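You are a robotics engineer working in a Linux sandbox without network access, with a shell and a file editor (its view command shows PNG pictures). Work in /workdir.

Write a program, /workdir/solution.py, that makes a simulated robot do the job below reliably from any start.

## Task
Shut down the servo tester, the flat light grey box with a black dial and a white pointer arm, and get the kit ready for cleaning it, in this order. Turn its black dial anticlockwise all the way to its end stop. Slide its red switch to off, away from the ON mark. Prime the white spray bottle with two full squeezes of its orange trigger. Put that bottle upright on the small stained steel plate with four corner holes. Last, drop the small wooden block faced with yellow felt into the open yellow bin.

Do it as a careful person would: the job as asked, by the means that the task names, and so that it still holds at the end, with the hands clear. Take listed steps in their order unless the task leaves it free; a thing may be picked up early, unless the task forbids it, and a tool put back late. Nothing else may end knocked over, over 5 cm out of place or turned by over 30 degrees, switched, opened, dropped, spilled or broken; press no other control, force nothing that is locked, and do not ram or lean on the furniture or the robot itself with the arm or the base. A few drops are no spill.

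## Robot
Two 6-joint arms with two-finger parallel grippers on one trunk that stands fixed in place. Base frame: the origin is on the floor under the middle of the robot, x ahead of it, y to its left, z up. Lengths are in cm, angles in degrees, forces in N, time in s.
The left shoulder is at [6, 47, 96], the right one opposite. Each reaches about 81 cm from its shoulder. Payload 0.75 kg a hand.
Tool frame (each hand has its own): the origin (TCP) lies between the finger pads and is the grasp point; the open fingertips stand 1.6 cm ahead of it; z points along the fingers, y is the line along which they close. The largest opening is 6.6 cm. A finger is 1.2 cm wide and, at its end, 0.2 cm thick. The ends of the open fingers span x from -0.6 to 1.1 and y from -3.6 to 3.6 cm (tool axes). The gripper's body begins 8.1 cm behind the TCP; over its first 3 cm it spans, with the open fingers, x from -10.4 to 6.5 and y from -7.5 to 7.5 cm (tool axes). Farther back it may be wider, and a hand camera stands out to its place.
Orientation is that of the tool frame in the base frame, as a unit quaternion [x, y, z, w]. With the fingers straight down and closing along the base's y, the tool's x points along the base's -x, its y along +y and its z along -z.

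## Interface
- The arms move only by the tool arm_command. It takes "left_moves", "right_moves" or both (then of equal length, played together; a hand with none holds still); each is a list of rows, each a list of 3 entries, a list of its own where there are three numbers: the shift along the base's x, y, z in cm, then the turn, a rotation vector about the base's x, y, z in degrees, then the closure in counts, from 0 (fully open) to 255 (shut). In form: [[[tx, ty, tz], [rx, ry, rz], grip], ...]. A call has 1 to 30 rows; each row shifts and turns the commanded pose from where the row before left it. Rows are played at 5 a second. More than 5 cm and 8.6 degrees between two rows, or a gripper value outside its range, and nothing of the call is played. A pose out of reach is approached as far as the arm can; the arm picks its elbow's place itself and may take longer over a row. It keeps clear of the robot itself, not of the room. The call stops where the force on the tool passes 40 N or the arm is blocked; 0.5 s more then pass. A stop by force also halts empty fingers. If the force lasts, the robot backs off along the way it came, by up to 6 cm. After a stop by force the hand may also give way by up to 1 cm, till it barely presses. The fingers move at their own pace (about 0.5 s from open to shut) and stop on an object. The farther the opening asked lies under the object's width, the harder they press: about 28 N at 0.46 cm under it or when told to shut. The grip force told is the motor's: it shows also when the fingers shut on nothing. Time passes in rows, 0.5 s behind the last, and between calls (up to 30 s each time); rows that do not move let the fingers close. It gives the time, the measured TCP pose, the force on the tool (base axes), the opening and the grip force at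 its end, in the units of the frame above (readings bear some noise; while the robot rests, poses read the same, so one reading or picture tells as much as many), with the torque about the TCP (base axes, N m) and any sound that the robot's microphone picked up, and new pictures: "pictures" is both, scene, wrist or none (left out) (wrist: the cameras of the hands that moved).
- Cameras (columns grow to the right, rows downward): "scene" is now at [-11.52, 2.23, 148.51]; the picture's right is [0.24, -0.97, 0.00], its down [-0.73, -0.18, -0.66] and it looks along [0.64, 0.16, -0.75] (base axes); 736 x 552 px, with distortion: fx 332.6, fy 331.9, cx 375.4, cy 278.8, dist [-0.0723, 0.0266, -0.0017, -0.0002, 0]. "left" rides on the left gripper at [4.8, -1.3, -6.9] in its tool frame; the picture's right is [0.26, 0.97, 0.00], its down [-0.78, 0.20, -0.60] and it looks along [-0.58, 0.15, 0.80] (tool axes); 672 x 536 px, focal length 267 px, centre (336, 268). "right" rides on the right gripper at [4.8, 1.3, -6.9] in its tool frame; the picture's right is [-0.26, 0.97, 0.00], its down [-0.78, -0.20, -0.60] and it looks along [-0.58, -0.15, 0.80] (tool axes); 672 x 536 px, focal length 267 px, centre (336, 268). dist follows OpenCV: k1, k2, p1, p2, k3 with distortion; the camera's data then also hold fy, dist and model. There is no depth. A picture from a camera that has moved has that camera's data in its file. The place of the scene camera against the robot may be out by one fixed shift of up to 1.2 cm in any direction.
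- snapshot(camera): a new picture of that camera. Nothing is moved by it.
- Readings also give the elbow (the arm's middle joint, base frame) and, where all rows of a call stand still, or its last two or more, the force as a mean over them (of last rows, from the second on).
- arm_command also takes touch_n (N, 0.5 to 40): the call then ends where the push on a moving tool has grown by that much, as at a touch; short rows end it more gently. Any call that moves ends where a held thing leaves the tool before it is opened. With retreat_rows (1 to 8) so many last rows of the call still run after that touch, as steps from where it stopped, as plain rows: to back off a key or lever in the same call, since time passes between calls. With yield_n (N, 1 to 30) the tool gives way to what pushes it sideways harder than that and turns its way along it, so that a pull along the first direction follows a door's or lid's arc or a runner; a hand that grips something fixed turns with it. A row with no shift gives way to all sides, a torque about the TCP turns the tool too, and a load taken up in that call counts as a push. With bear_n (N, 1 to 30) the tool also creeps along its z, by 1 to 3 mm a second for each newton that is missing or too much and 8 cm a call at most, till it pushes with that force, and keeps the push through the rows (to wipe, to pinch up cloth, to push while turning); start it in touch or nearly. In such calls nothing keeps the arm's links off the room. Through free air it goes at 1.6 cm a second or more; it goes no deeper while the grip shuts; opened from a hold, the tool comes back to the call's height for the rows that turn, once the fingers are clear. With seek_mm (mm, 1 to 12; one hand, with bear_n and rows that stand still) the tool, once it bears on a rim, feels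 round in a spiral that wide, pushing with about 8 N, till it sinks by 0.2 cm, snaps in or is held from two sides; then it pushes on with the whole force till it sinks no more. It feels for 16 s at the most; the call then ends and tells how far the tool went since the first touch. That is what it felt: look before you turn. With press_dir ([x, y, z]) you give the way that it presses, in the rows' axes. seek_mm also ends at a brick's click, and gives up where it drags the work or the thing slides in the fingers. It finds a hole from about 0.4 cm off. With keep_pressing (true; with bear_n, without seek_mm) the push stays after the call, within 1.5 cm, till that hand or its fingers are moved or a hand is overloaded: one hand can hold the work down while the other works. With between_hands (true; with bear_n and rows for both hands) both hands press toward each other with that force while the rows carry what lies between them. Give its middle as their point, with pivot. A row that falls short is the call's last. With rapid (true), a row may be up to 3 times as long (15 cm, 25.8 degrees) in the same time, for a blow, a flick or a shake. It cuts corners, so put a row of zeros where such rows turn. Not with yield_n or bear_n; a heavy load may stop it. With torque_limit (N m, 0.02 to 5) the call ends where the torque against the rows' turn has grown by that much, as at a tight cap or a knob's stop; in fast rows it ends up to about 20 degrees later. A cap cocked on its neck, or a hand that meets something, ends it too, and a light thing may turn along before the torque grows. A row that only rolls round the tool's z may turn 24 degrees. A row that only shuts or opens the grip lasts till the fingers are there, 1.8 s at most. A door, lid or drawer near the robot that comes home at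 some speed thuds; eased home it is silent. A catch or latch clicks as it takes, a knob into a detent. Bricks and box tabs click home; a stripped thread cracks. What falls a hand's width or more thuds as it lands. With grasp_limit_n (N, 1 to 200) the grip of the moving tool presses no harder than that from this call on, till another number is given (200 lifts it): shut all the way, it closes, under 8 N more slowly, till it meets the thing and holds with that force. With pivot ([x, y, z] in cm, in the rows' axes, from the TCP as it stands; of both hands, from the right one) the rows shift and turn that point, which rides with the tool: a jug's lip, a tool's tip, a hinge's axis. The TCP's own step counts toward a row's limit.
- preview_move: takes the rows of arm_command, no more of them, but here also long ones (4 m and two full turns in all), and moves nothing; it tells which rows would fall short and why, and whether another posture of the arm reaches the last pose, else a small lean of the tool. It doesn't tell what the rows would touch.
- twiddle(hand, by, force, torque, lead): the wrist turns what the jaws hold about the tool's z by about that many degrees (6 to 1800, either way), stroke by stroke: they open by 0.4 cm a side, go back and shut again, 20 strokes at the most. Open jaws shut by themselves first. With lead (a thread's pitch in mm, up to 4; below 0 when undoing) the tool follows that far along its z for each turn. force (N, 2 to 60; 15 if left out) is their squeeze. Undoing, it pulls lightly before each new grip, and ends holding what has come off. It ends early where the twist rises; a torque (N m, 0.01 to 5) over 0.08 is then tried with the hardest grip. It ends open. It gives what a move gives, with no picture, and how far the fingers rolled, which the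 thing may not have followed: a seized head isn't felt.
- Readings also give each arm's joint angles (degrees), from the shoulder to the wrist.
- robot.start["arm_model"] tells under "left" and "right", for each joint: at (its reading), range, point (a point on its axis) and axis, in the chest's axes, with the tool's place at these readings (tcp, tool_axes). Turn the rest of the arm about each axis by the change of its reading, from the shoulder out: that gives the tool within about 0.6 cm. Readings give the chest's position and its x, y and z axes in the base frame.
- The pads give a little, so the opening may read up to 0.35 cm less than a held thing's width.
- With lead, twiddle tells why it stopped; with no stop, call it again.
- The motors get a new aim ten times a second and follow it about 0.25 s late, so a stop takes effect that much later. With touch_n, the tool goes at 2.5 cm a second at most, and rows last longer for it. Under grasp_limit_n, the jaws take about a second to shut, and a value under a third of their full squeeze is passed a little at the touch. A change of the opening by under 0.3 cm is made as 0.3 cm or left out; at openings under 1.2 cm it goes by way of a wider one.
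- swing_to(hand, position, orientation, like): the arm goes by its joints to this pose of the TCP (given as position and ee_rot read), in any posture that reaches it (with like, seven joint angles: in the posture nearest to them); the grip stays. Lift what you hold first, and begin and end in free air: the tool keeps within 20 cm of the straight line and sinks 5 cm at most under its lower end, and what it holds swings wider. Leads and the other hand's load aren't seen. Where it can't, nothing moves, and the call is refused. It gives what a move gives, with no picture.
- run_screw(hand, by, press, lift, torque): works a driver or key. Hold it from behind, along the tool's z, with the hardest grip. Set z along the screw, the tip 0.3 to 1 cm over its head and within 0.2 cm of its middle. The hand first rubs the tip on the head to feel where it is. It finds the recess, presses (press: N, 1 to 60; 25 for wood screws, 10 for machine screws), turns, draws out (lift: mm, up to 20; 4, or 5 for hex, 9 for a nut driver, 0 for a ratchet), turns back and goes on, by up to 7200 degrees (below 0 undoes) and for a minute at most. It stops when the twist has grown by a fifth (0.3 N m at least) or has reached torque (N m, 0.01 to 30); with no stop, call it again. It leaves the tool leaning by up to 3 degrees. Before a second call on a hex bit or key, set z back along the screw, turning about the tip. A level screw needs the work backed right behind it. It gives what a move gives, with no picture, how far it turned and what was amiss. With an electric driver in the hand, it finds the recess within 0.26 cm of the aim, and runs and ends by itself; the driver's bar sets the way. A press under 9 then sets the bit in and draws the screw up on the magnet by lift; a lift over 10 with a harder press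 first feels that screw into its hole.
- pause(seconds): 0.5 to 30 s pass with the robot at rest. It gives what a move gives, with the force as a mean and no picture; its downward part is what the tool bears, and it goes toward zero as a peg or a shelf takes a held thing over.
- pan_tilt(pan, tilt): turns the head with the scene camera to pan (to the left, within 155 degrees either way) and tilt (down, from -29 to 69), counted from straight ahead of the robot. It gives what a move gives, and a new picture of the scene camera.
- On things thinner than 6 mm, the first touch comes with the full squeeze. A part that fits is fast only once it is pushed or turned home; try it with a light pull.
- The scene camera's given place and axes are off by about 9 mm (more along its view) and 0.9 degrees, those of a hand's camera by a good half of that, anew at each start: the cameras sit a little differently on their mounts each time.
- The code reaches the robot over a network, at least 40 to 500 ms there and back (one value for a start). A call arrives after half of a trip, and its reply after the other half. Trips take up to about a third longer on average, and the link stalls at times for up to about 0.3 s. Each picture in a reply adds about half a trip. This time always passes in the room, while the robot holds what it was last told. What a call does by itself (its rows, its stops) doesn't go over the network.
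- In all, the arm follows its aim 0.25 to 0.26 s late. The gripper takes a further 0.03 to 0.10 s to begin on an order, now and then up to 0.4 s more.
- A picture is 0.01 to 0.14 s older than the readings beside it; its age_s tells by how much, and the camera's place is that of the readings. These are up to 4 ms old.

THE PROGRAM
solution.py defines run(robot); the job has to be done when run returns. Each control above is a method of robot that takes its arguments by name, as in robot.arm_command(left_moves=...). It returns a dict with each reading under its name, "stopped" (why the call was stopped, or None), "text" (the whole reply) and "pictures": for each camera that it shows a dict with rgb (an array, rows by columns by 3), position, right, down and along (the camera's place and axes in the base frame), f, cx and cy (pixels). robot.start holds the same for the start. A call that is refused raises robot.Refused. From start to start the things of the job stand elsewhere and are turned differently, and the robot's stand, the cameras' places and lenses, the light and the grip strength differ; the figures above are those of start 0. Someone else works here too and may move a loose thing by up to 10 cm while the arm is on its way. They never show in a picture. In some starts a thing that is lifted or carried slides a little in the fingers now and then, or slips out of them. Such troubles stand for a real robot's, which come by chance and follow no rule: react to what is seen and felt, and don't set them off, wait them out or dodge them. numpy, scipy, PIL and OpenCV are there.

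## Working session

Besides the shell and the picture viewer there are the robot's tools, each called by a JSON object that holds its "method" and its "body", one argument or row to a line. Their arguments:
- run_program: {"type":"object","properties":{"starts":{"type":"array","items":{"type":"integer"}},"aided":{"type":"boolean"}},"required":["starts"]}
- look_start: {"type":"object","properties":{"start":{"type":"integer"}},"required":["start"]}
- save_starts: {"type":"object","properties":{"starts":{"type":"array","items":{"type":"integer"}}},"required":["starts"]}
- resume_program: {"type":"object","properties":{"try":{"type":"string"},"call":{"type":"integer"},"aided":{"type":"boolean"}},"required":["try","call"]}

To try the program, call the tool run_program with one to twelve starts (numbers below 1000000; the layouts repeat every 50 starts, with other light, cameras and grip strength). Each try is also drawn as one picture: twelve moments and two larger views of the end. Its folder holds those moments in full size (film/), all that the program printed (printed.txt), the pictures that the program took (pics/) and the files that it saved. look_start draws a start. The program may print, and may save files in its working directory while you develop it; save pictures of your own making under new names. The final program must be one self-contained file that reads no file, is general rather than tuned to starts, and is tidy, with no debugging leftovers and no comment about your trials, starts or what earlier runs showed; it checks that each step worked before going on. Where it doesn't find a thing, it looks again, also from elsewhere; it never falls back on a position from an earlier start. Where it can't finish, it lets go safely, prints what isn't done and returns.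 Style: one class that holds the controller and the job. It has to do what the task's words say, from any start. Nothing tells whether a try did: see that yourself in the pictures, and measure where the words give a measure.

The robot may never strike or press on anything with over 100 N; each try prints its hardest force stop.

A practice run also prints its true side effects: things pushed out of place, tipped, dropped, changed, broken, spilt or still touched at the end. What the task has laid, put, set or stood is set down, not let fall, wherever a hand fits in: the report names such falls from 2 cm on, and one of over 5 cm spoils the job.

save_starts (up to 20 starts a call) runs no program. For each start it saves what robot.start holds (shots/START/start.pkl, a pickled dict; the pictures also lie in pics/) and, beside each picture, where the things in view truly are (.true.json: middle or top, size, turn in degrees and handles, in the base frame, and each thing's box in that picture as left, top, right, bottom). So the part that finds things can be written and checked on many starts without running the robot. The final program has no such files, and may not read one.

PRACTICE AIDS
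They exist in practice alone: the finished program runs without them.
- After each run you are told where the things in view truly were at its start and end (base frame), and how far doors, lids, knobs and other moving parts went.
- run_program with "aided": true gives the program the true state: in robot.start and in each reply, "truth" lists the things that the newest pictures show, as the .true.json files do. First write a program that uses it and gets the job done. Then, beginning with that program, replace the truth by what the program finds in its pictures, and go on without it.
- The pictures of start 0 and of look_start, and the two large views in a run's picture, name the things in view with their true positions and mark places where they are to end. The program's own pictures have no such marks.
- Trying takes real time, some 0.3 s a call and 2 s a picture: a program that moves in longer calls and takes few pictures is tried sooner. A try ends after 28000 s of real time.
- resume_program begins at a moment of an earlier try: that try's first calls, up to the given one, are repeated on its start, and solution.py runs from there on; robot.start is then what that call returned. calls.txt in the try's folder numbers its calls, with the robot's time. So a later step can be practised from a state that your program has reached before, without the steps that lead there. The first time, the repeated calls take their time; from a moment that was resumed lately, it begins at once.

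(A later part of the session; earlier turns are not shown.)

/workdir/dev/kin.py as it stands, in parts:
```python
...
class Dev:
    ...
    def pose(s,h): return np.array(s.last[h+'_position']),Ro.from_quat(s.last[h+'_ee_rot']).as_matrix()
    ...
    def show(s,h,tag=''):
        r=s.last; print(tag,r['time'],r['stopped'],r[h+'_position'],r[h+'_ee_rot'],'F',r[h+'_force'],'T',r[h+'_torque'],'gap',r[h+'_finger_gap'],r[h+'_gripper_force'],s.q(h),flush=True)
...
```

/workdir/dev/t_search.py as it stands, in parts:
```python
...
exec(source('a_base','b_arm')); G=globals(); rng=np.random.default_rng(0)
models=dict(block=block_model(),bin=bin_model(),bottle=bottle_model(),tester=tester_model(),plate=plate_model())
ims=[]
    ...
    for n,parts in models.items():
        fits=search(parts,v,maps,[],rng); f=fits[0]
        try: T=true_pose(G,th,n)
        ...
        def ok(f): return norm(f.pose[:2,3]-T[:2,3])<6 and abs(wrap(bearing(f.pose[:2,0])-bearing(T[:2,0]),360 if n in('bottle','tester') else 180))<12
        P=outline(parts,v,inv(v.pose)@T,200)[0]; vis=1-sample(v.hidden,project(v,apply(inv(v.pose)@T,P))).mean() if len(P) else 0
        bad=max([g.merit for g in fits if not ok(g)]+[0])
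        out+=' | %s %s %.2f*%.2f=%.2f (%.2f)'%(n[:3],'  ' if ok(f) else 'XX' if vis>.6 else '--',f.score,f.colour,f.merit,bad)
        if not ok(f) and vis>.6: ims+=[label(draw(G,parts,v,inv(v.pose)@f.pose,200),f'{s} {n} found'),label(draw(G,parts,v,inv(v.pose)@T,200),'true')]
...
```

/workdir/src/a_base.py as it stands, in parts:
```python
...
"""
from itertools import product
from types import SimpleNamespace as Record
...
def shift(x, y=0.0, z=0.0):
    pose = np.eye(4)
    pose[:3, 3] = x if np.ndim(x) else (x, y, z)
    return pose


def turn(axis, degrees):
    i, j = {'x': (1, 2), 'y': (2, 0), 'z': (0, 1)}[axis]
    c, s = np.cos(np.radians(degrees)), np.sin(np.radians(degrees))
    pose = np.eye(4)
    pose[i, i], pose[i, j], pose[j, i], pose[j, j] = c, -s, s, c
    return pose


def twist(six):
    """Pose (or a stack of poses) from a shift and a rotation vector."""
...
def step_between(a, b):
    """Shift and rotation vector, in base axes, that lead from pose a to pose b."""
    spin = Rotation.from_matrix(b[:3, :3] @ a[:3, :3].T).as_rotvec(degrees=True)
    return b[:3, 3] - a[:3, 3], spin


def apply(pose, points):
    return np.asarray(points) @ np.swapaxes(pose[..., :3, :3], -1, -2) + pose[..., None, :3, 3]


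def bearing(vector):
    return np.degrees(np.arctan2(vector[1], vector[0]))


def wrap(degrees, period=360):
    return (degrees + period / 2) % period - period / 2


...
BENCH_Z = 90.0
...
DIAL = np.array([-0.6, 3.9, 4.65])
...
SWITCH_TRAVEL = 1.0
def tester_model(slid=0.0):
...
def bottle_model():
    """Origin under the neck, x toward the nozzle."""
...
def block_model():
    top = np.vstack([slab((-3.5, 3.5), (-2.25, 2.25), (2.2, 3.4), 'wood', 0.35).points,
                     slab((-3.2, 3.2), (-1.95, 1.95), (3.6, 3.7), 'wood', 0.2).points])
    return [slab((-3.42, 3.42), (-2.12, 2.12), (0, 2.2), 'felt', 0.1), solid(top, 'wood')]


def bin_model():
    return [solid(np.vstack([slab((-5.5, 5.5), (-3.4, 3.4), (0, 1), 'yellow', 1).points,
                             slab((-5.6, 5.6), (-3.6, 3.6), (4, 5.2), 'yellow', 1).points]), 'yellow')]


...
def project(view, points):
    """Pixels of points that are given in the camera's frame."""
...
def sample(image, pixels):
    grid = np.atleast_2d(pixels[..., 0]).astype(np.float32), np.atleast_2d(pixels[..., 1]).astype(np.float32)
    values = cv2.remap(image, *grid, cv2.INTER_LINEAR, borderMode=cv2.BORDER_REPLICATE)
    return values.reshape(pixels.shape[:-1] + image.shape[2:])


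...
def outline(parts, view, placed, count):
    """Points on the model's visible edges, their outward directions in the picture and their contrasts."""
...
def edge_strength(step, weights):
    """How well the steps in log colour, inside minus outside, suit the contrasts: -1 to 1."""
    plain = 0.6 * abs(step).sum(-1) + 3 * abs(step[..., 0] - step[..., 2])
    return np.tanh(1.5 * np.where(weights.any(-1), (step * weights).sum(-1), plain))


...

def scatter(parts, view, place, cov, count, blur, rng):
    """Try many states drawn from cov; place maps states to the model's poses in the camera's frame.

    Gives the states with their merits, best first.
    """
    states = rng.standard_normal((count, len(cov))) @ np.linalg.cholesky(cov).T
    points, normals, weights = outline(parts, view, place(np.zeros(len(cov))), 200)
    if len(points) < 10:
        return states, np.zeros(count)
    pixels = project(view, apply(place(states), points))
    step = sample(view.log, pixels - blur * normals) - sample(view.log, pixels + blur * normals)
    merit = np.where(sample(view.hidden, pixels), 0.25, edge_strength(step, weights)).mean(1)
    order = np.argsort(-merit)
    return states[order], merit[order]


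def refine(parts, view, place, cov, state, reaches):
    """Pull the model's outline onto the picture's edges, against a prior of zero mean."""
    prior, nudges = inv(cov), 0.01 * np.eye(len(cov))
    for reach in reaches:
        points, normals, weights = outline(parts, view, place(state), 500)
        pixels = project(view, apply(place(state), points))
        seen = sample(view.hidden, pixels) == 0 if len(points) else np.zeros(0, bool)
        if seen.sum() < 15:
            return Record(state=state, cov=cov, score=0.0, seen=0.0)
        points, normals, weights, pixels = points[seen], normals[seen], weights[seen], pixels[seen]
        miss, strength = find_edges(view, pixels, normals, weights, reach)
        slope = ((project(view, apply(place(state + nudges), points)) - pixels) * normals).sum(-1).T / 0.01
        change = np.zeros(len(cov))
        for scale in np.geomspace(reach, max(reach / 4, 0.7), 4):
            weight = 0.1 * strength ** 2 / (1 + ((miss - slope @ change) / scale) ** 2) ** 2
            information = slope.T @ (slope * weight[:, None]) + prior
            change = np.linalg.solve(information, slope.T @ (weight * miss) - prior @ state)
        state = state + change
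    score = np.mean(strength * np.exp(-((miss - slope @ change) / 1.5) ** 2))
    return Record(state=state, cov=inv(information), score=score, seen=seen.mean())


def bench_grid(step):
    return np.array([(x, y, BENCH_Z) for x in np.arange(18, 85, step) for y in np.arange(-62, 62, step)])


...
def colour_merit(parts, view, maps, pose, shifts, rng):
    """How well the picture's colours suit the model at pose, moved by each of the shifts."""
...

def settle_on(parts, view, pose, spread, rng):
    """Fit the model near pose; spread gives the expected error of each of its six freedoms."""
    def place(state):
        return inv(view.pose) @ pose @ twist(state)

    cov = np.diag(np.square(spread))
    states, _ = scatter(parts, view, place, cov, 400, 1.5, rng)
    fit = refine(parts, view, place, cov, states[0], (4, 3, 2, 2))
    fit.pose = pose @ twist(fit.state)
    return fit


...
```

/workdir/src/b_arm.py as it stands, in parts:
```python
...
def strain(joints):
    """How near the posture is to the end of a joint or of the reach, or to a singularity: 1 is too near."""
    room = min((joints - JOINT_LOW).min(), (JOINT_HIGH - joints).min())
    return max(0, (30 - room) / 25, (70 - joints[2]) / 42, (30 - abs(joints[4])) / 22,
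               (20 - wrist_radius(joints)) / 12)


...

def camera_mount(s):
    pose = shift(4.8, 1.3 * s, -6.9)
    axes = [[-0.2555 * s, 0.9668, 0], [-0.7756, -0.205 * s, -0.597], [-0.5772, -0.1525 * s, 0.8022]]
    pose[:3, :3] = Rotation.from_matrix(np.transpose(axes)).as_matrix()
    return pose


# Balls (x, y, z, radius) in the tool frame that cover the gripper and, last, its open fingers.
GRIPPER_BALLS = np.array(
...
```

View /workdir/m.png

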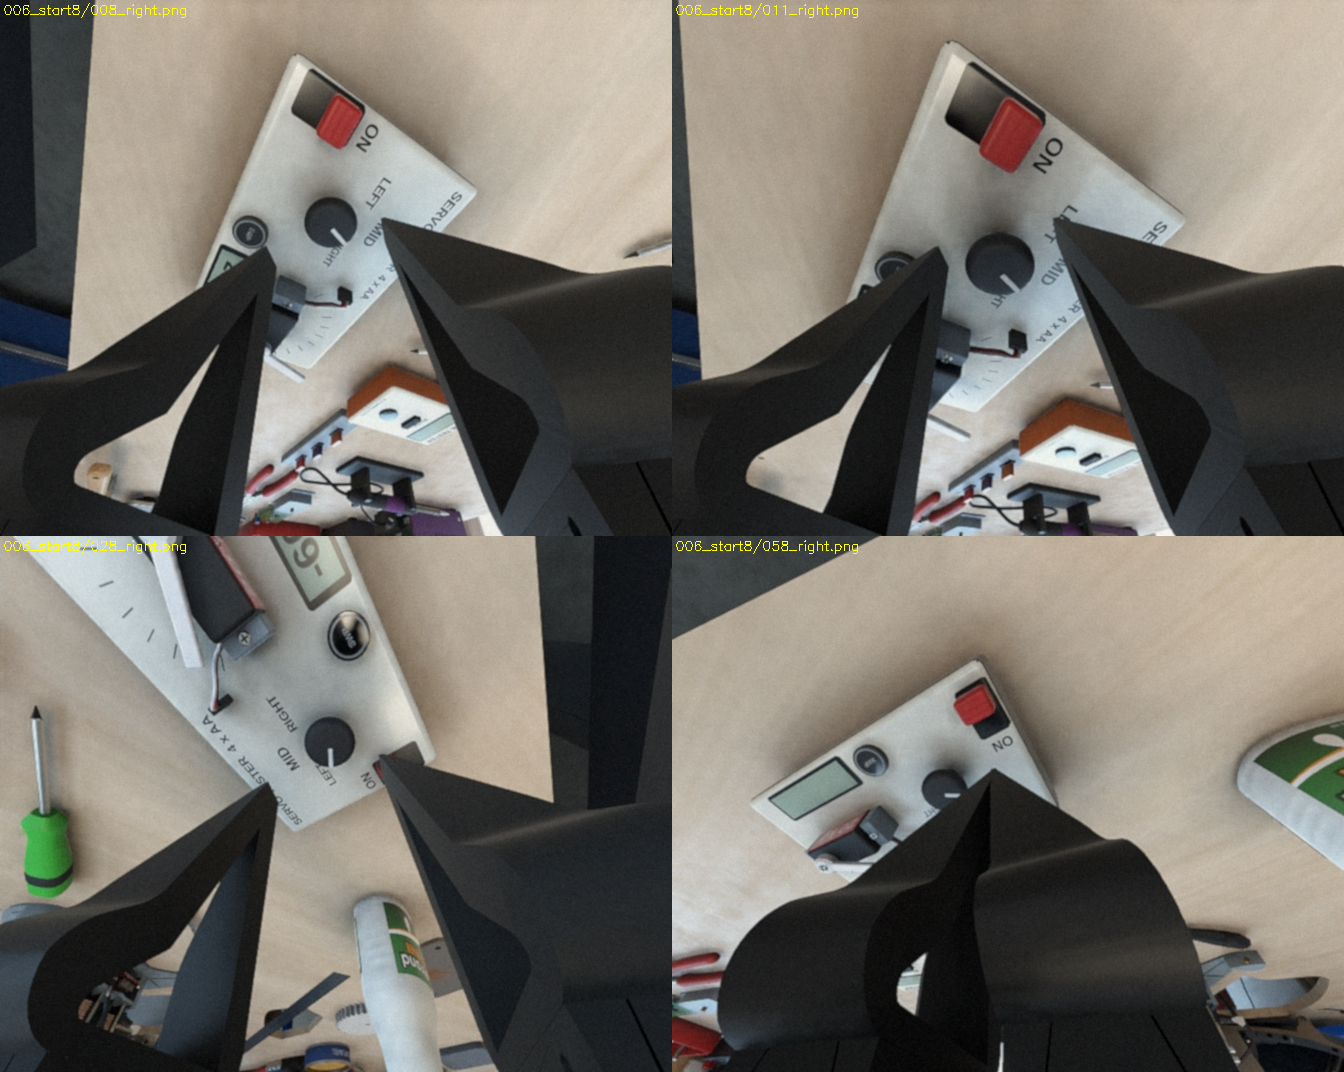

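```bash
cd /workdir; python - <<'EOF'
s=open('src/a_base.py').read()
a=s.index('def scatter('); b=s.index('def refine(')
s=s[:a]+s[b:]
a=s.index('def bench_grid(')
s=s[:a]+'''def locate(parts, view, place, cov, rng, effort=8):
    """Fit the model to the picture.

    place maps states, expected to have zero mean and covariance cov, to poses in the camera's frame.
    Random states are tried in ever narrower swarms, and the best are refined.
    """
    size, root = len(cov), np.linalg.cholesky(cov)
    points, normals, weights = outline(parts, view, place(np.zeros(size)), 160)
    if len(points) < 10:
        return Record(state=np.zeros(size), cov=cov, score=0.0, seen=0.0)
    states = np.zeros((effort, size))
    for scale in (1, 0.4, 0.15):
        swarm = states[:, None] + scale * rng.standard_normal((effort, 160, size)) @ root.T
        pixels = project(view, apply(place(swarm.reshape(-1, size)), points))
        blur = np.clip(0.25 * np.median(pixels[:160].std(0)), 1.5, 8)
        step = sample(view.log, pixels - blur * normals) - sample(view.log, pixels + blur * normals)
        merit = np.where(sample(view.hidden, pixels), 0.25, edge_strength(step, weights))
        merit = merit.mean(1).reshape(effort, -1)
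        states = swarm[np.arange(effort), merit.argmax(1)]
    best = states[np.argsort(-merit.max(1))[:(effort + 2) // 3]]
    reaches = (6, 4, 3, 2, 2) if effort > 1 else (4, 3, 2)
    return max((refine(parts, view, place, cov, state, reaches) for state in best), key=lambda fit: fit.score)


'''+s[a:]
a=s.index('def settle_on(')
s=s[:a]+'''def settle_on(parts, view, maps, pose, rng, effort):
    """Fit the model near pose, sliding and turning it on the level, and judge it by edges and colours."""
    def moved(state):
        spin = twist(state @ np.eye(6)[[0, 1, 5]])
        return shift(pose[:3, 3]) @ spin @ shift(-pose[:3, 3]) @ pose

    fit = locate(parts, view, lambda state: inv(view.pose) @ moved(state), np.diag([1.2, 1.2, 14]) ** 2,
                 rng, effort)
    fit.pose = moved(fit.state)
    colour = colour_merit(parts, view, maps, fit.pose, np.zeros((1, 3)), rng)[0]
    fit.merit = fit.score * colour * min(1, fit.seen / 0.5)
    return fit


def search(parts, view, maps, rest, rng):
    """The best fit of the model anywhere on the bench; rest is how it lies there."""
    shifts = bench_grid(1.5) - (50, 0, BENCH_Z)
    poses = [shift(50, 0, BENCH_Z) @ turn('z', yaw) @ rest for yaw in range(0, 360, 20)]
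    merits = np.array([colour_merit(parts, view, maps, pose, shifts, rng) for pose in poses])
    fits, worst = [], 0.5 * merits.max()
    while len(fits) < 30 and merits.max() > worst:
        i, j = np.unravel_index(merits.argmax(), merits.shape)
        fits.append(settle_on(parts, view, maps, shift(shifts[j]) @ poses[i], rng, 1))
        near = norm(shifts - shifts[j], axis=1) < 3
        merits[:, near] *= 0.97
        merits[np.ix_(np.arange(i - 1, i + 2) % len(poses), near)] = 0
    fits.sort(key=lambda fit: -fit.merit)
    return max((settle_on(parts, view, maps, fit.pose, rng, 4) for fit in fits[:3]), key=lambda fit: fit.merit)


def dial_mark(view, placed):
    """Bearing of the dial's white mark on the tester, or None if it doesn't show."""
    grid = np.array([point for point in product(np.arange(-1, 1, 0.03), repeat=2) if norm(point) < 0.95])
    pixels = project(view, apply(placed, np.c_[grid, np.full(len(grid), 0.58)] + DIAL))
    tone = sample(view.log, pixels).mean(1)
    bright = grid[tone > (np.median(tone) + tone.max()) / 2]
    spread, axes = np.linalg.eigh(np.cov(bright.T)) if len(bright) > 20 else ((1, 1), None)
    if sample(view.hidden, pixels).mean() > 0.1 or spread[1] < 4 * spread[0]:
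        return None
    return bearing(axes[:, 1] * (axes[:, 1] @ bright.mean(0)))


def switch_travel(view, placed, rng):
    """How far the red switch stands from ON, or None if it doesn't show."""
    knob = tester_model(SWITCH_TRAVEL / 2)[-1:]
    fit = locate(knob, view, lambda state: placed @ twist(-state * np.eye(6)[0]), np.array([[0.25]]), rng, 2)
    return SWITCH_TRAVEL / 2 + fit.state[0] if fit.score * fit.seen > 0.2 else None
'''
s=s.replace('''def apply(pose, points):''','''def between(a, b, share):
    move, spin = step_between(a, b)
    return shift(a[:3, 3] + share * move) @ twist(np.r_[0, 0, 0, share * spin]) @ shift(-a[:3, 3]) @ a


def straight(poses, pace):
    """Poses along straight lines through the given ones, at most pace cm or twice as many degrees apart."""
    path = [poses[0]]
    for a, b in pairwise(poses):
        move, spin = step_between(a, b)
        count = int(max(norm(move), norm(spin) / 2) / pace) + 1
        path += [between(a, b, (i + 1) / count) for i in range(count)]
    return path


def apply(pose, points):''')
s=s.replace("from itertools import product","from itertools import pairwise, product")
open('src/a_base.py','w').write(s)

s=open('src/b_arm.py').read()
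a=s.index('def camera_mount'); b=s.index('# Balls (x')
s=s[:a]+s[b:]
s=s.replace("(70 - joints[2]) / 42","(75 - joints[2]) / 37")
open('src/b_arm.py','w').write(s)
EOF
python - <<'EOF'
s=open('/workdir/dev/t_search.py').read()
s=s.replace("fits=search(parts,v,maps,[],rng); f=fits[0]","f=search(parts,v,maps,np.eye(4),rng)")
s=s.replace("        bad=max([g.merit for g in fits if not ok(g)]+[0])\n","        e=(f.pose-T)[:2,3]; ey=wrap(bearing(f.pose[:2,0])-bearing(T[:2,0]),360 if n in('bottle','tester') else 180)\n")
s=s.replace("%.2f*%.2f=%.2f (%.2f)'","%.2f %4.1f %4.1f %3d'").replace("f.score,f.colour,f.merit,bad)","f.merit,*e,ey)")
s=s.replace("dict(block=block_model(),bin=bin_model(),bottle=bottle_model(),","dict(bottle=bottle_model(),block=block_model(),bin=bin_model(),")
open('/workdir/dev/t_search.py','w').write(s)
EOF
export OMP_NUM_THREADS=1; rm -f m.png m2.png; python dev/t_search.py m.png runs/010*/pics/00[345]_scene.png > /tmp/a.txt & python dev/t_search.py m2.png 0 3 4 7 8 9 11 12 14 17 18 19 20 21 23 25 28 29 > /tmp/b.txt; wait; cat /tmp/a.txt /tmp/b.txt
```

```text
 1 | bot    0.35  1.2 -0.7  -2 | blo    0.64  3.6 -0.2  -2 | bin    0.55  3.6  0.1  -2 | tes    0.32  1.0 -0.6  -2 | pla    0.28  2.9 -0.6  -2 4.1
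 1 | bot    0.35  1.1 -0.5  -2 | blo    0.57  3.5 -0.1  -2 | bin    0.50  3.6  0.3  -2 | tes    0.23  0.9 -0.3  -2 | pla    0.28  2.9 -0.7  -2 4.0
 1 | bot    0.33  1.3 -1.5  -2 | blo    0.56  3.6 -1.0  -2 | bin    0.48  3.5 -0.7  -2 | tes    0.35  1.2 -1.7  -2 | pla    0.28  3.2 -1.6  -2 4.1
16 | bot    0.23  3.4  0.1  -2 | blo    0.49  2.9  0.5   0 | bin    0.52  2.6  1.4   1 | tes    0.30  3.6 -0.5   0 | pla    0.29  3.6  0.9   0 4.2
16 | bot    0.22  3.3  0.0  -3 | blo    0.50  2.7  0.4   1 | bin    0.45  2.1  1.0   0 | tes    0.30  3.6 -0.5   0 | pla    0.29  3.4  0.7   0 4.2
16 | bot    0.25  1.6  0.1   2 | blo    0.49  2.1  0.2   0 | bin    0.37  0.9  0.3   0 | tes    0.30  3.1 -0.6   1 | pla    0.30  2.6  0.4   0 4.3
 2 | bot    0.32  0.7  0.1   1 | blo    0.45  1.4 -0.2  -1 | bin    0.38  1.7 -0.3   2 | tes    0.28  0.9  0.3   0 | pla    0.33  1.4 -0.2   0 4.0
 2 | bot    0.36 -0.2  0.3   1 | blo    0.48  0.9 -0.2   0 | bin    0.37 -0.1 -0.5   0 | tes    0.27  0.3  0.5  -1 | pla    0.29  0.9 -0.1   0 4.1
 2 | bot    0.35 -0.7  0.0   1 | blo    0.48  0.4 -0.5   0 | bin    0.34 -0.6 -0.9   0 | tes    0.29 -0.1  0.2   0 | pla    0.36  0.0 -0.5   0 4.1
24 | bot    0.42  5.3 -0.8   0 | blo    0.41  4.2  0.2  -2 | bin    0.68  5.1  1.5   0 | tes    0.31  3.6 -0.8   0 | pla    0.24  5.2  0.8   0 4.0
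24 | bot    0.39  5.2 -0.8  -3 | blo    0.39  4.2  0.0  -2 | bin    0.66  5.1  1.4   0 | tes    0.29  3.7 -1.0  -1 | pla    0.22  5.2  0.7  -1 4.1
24 | bot XX 0.39  6.4 -1.7 -11 | blo    0.44  4.7 -0.9  -1 | bin    0.64  5.4  0.5   0 | tes    0.27  4.7 -2.3   0 | pla    0.26  5.9 -0.3   0 4.2
 5 | bot    0.45  1.1  1.3   2 | blo    0.48  1.2  1.7  -1 | bin    0.53  1.5  2.6  -3 | tes    0.30  0.8  1.4   0 | pla    0.27  1.3  2.2   0 3.9
 5 | bot    0.38  1.6  1.0  -7 | blo    0.47  1.6  1.6  -3 | bin    0.52  2.3  2.5  -3 | tes    0.40  1.1  1.1   0 | pla    0.30  1.8  2.2   0 3.8
 5 | bot    0.41  2.7  0.7  -5 | blo    0.44  2.3  1.3  -1 | bin    0.60  3.0  2.3  -1 | tes    0.30  1.8  0.5  -2 | pla    0.35  3.0  2.0   0 3.9
 6 | bot    0.33  2.0  0.5   0 | blo    0.71  0.7  1.3   1 | bin    0.59  0.5  1.4   0 | tes    0.33  1.5 -0.3   0 | pla    0.28  1.2  0.7   1 4.0
 6 | bot    0.35  2.0  0.7   0 | blo    0.66  0.9  1.5   1 | bin    0.55  0.7  1.6   0 | tes    0.36  1.6 -0.0   0 | pla    0.26  1.4  1.3   0 3.9
 6 | bot    0.35  2.4  1.0   0 | blo    0.61  1.4  1.9   1 | bin    0.61  1.4  2.1   0 | tes    0.34  1.9  0.4   0 | pla    0.27  1.8  1.7   0 4.0
 0 | bot    0.41  1.9 -1.3   0 | blo    0.60  2.0 -0.9   0 | bin    0.57  1.7 -0.9   1 | tes    0.25  1.7 -1.7   0 | pla    0.30  1.8 -0.9  -1 3.9
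 3 | bot    0.37 -0.5 -0.8  -1 | blo    0.58 -0.8 -0.6   1 | bin    0.40 -1.1 -0.7   6 | tes    0.30 -0.6 -0.9   0 | pla    0.42 -1.1 -0.6   0 4.2
 4 | bot    0.31  0.7 -0.0   0 | blo    0.62  1.3  0.5   0 | bin    0.53  1.2  0.8   0 | tes    0.20  0.4  0.6  -1 | pla    0.36  1.5  0.6   0 4.3
 7 | bot    0.28 -0.2 -0.2  -5 | blo    0.49 -0.9  0.1   0 | bin    0.40 -1.9 -0.2  -3 | tes    0.27 -0.4 -0.6   0 | pla    0.39 -0.7  0.1   1 4.2
 8 | bot    0.32  2.4  1.8   5 | blo    0.63  1.7  2.1   0 | bin    0.44  1.5  2.4   1 | tes    0.30  1.7  2.1   0 | pla    0.45  2.1  2.5   0 4.4
 9 | bot    0.23 -0.9 -0.3  -2 | blo    0.59 -0.3  0.3   0 | bin    0.51  0.1  0.8   2 | tes    0.28 -1.0 -0.3   0 | pla    0.33 -0.3  0.1   1 4.1
11 | bot    0.24 -0.2 -0.9   1 | blo    0.59 -0.6 -0.5   1 | bin    0.46 -0.5 -0.0   1 | tes    0.26 -0.8 -0.5   0 | pla    0.39 -0.8 -0.4   0 4.0
12 | bot    0.36 -1.8  0.5   0 | blo    0.52 -1.9  0.5   0 | bin    0.40 -2.5  0.4   0 | tes    0.27 -2.0  0.8   0 | pla    0.53 -2.2  0.5   0 4.1
14 | bot    0.24  3.0 -1.6   0 | blo    0.48  0.9 -1.3   0 | bin    0.41  0.0 -1.6   1 | tes    0.24  1.8 -2.2   0 | pla    0.37  1.1 -1.2   1 4.0
17 | bot    0.29  0.2 -0.5   8 | blo    0.48  0.4 -0.5   3 | bin    0.40 -0.9 -1.1  -6 | tes    0.28  0.2 -0.4   0 | pla    0.19 -0.3 -0.6   0 3.6
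18 | bot    0.41  0.1  0.9   2 | blo    0.58  0.3  0.5   0 | bin    0.37 -0.7  0.3 -11 | tes    0.33  0.9  0.9   1 | pla    0.48 -0.0  0.6   0 4.0
19 | bot XX 0.23  1.4  2.0 -16 | blo    0.65  0.2  1.8   0 | bin    0.46 -1.2  1.2  -1 | tes    0.15  1.8  2.2   3 | pla    0.23  0.0  1.8   3 3.7
20 | bot    0.39 -0.2 -0.8   4 | blo    0.58 -1.2 -0.5   0 | bin    0.47 -2.0 -0.6   5 | tes    0.26 -0.1 -1.4   0 | pla    0.34 -1.2 -0.8   0 3.9
21 | bot    0.20 -3.8  1.7   0 | blo    0.58 -1.1  1.2   0 | bin    0.38 -0.8  1.4   0 | tes    0.22 -2.9  2.5  -2 | pla    0.30 -2.0  1.4   0 4.0
23 | bot    0.33  2.2  1.8   1 | blo    0.58  3.0  2.5   0 | bin    0.54  3.5  3.4   0 | tes -- 0.05 -10.0 -1.5 178 | pla    0.28  2.7  2.8  -1 3.6
25 | bot    0.33 -0.4 -0.1   0 | blo    0.62 -0.3  0.1   0 | bin    0.49 -1.0 -0.2   2 | tes    0.29 -0.4 -0.2   1 | pla    0.40 -0.7 -0.0   0 3.7
28 | bot    0.37  3.0 -2.0  -2 | blo    0.60  2.2 -1.4   0 | bin    0.58  2.5 -1.1   1 | tes    0.31  2.4 -2.7   0 | pla    0.22  2.2 -1.7   1 3.8
29 | bot -- 0.07 -3.6  0.7 -160 | blo    0.58  2.2 -0.0   0 | bin    0.42  1.4 -0.5   2 | tes -- 0.10  0.5 -0.5 -14 | pla    0.37  1.9 -0.3   0 3.9
```

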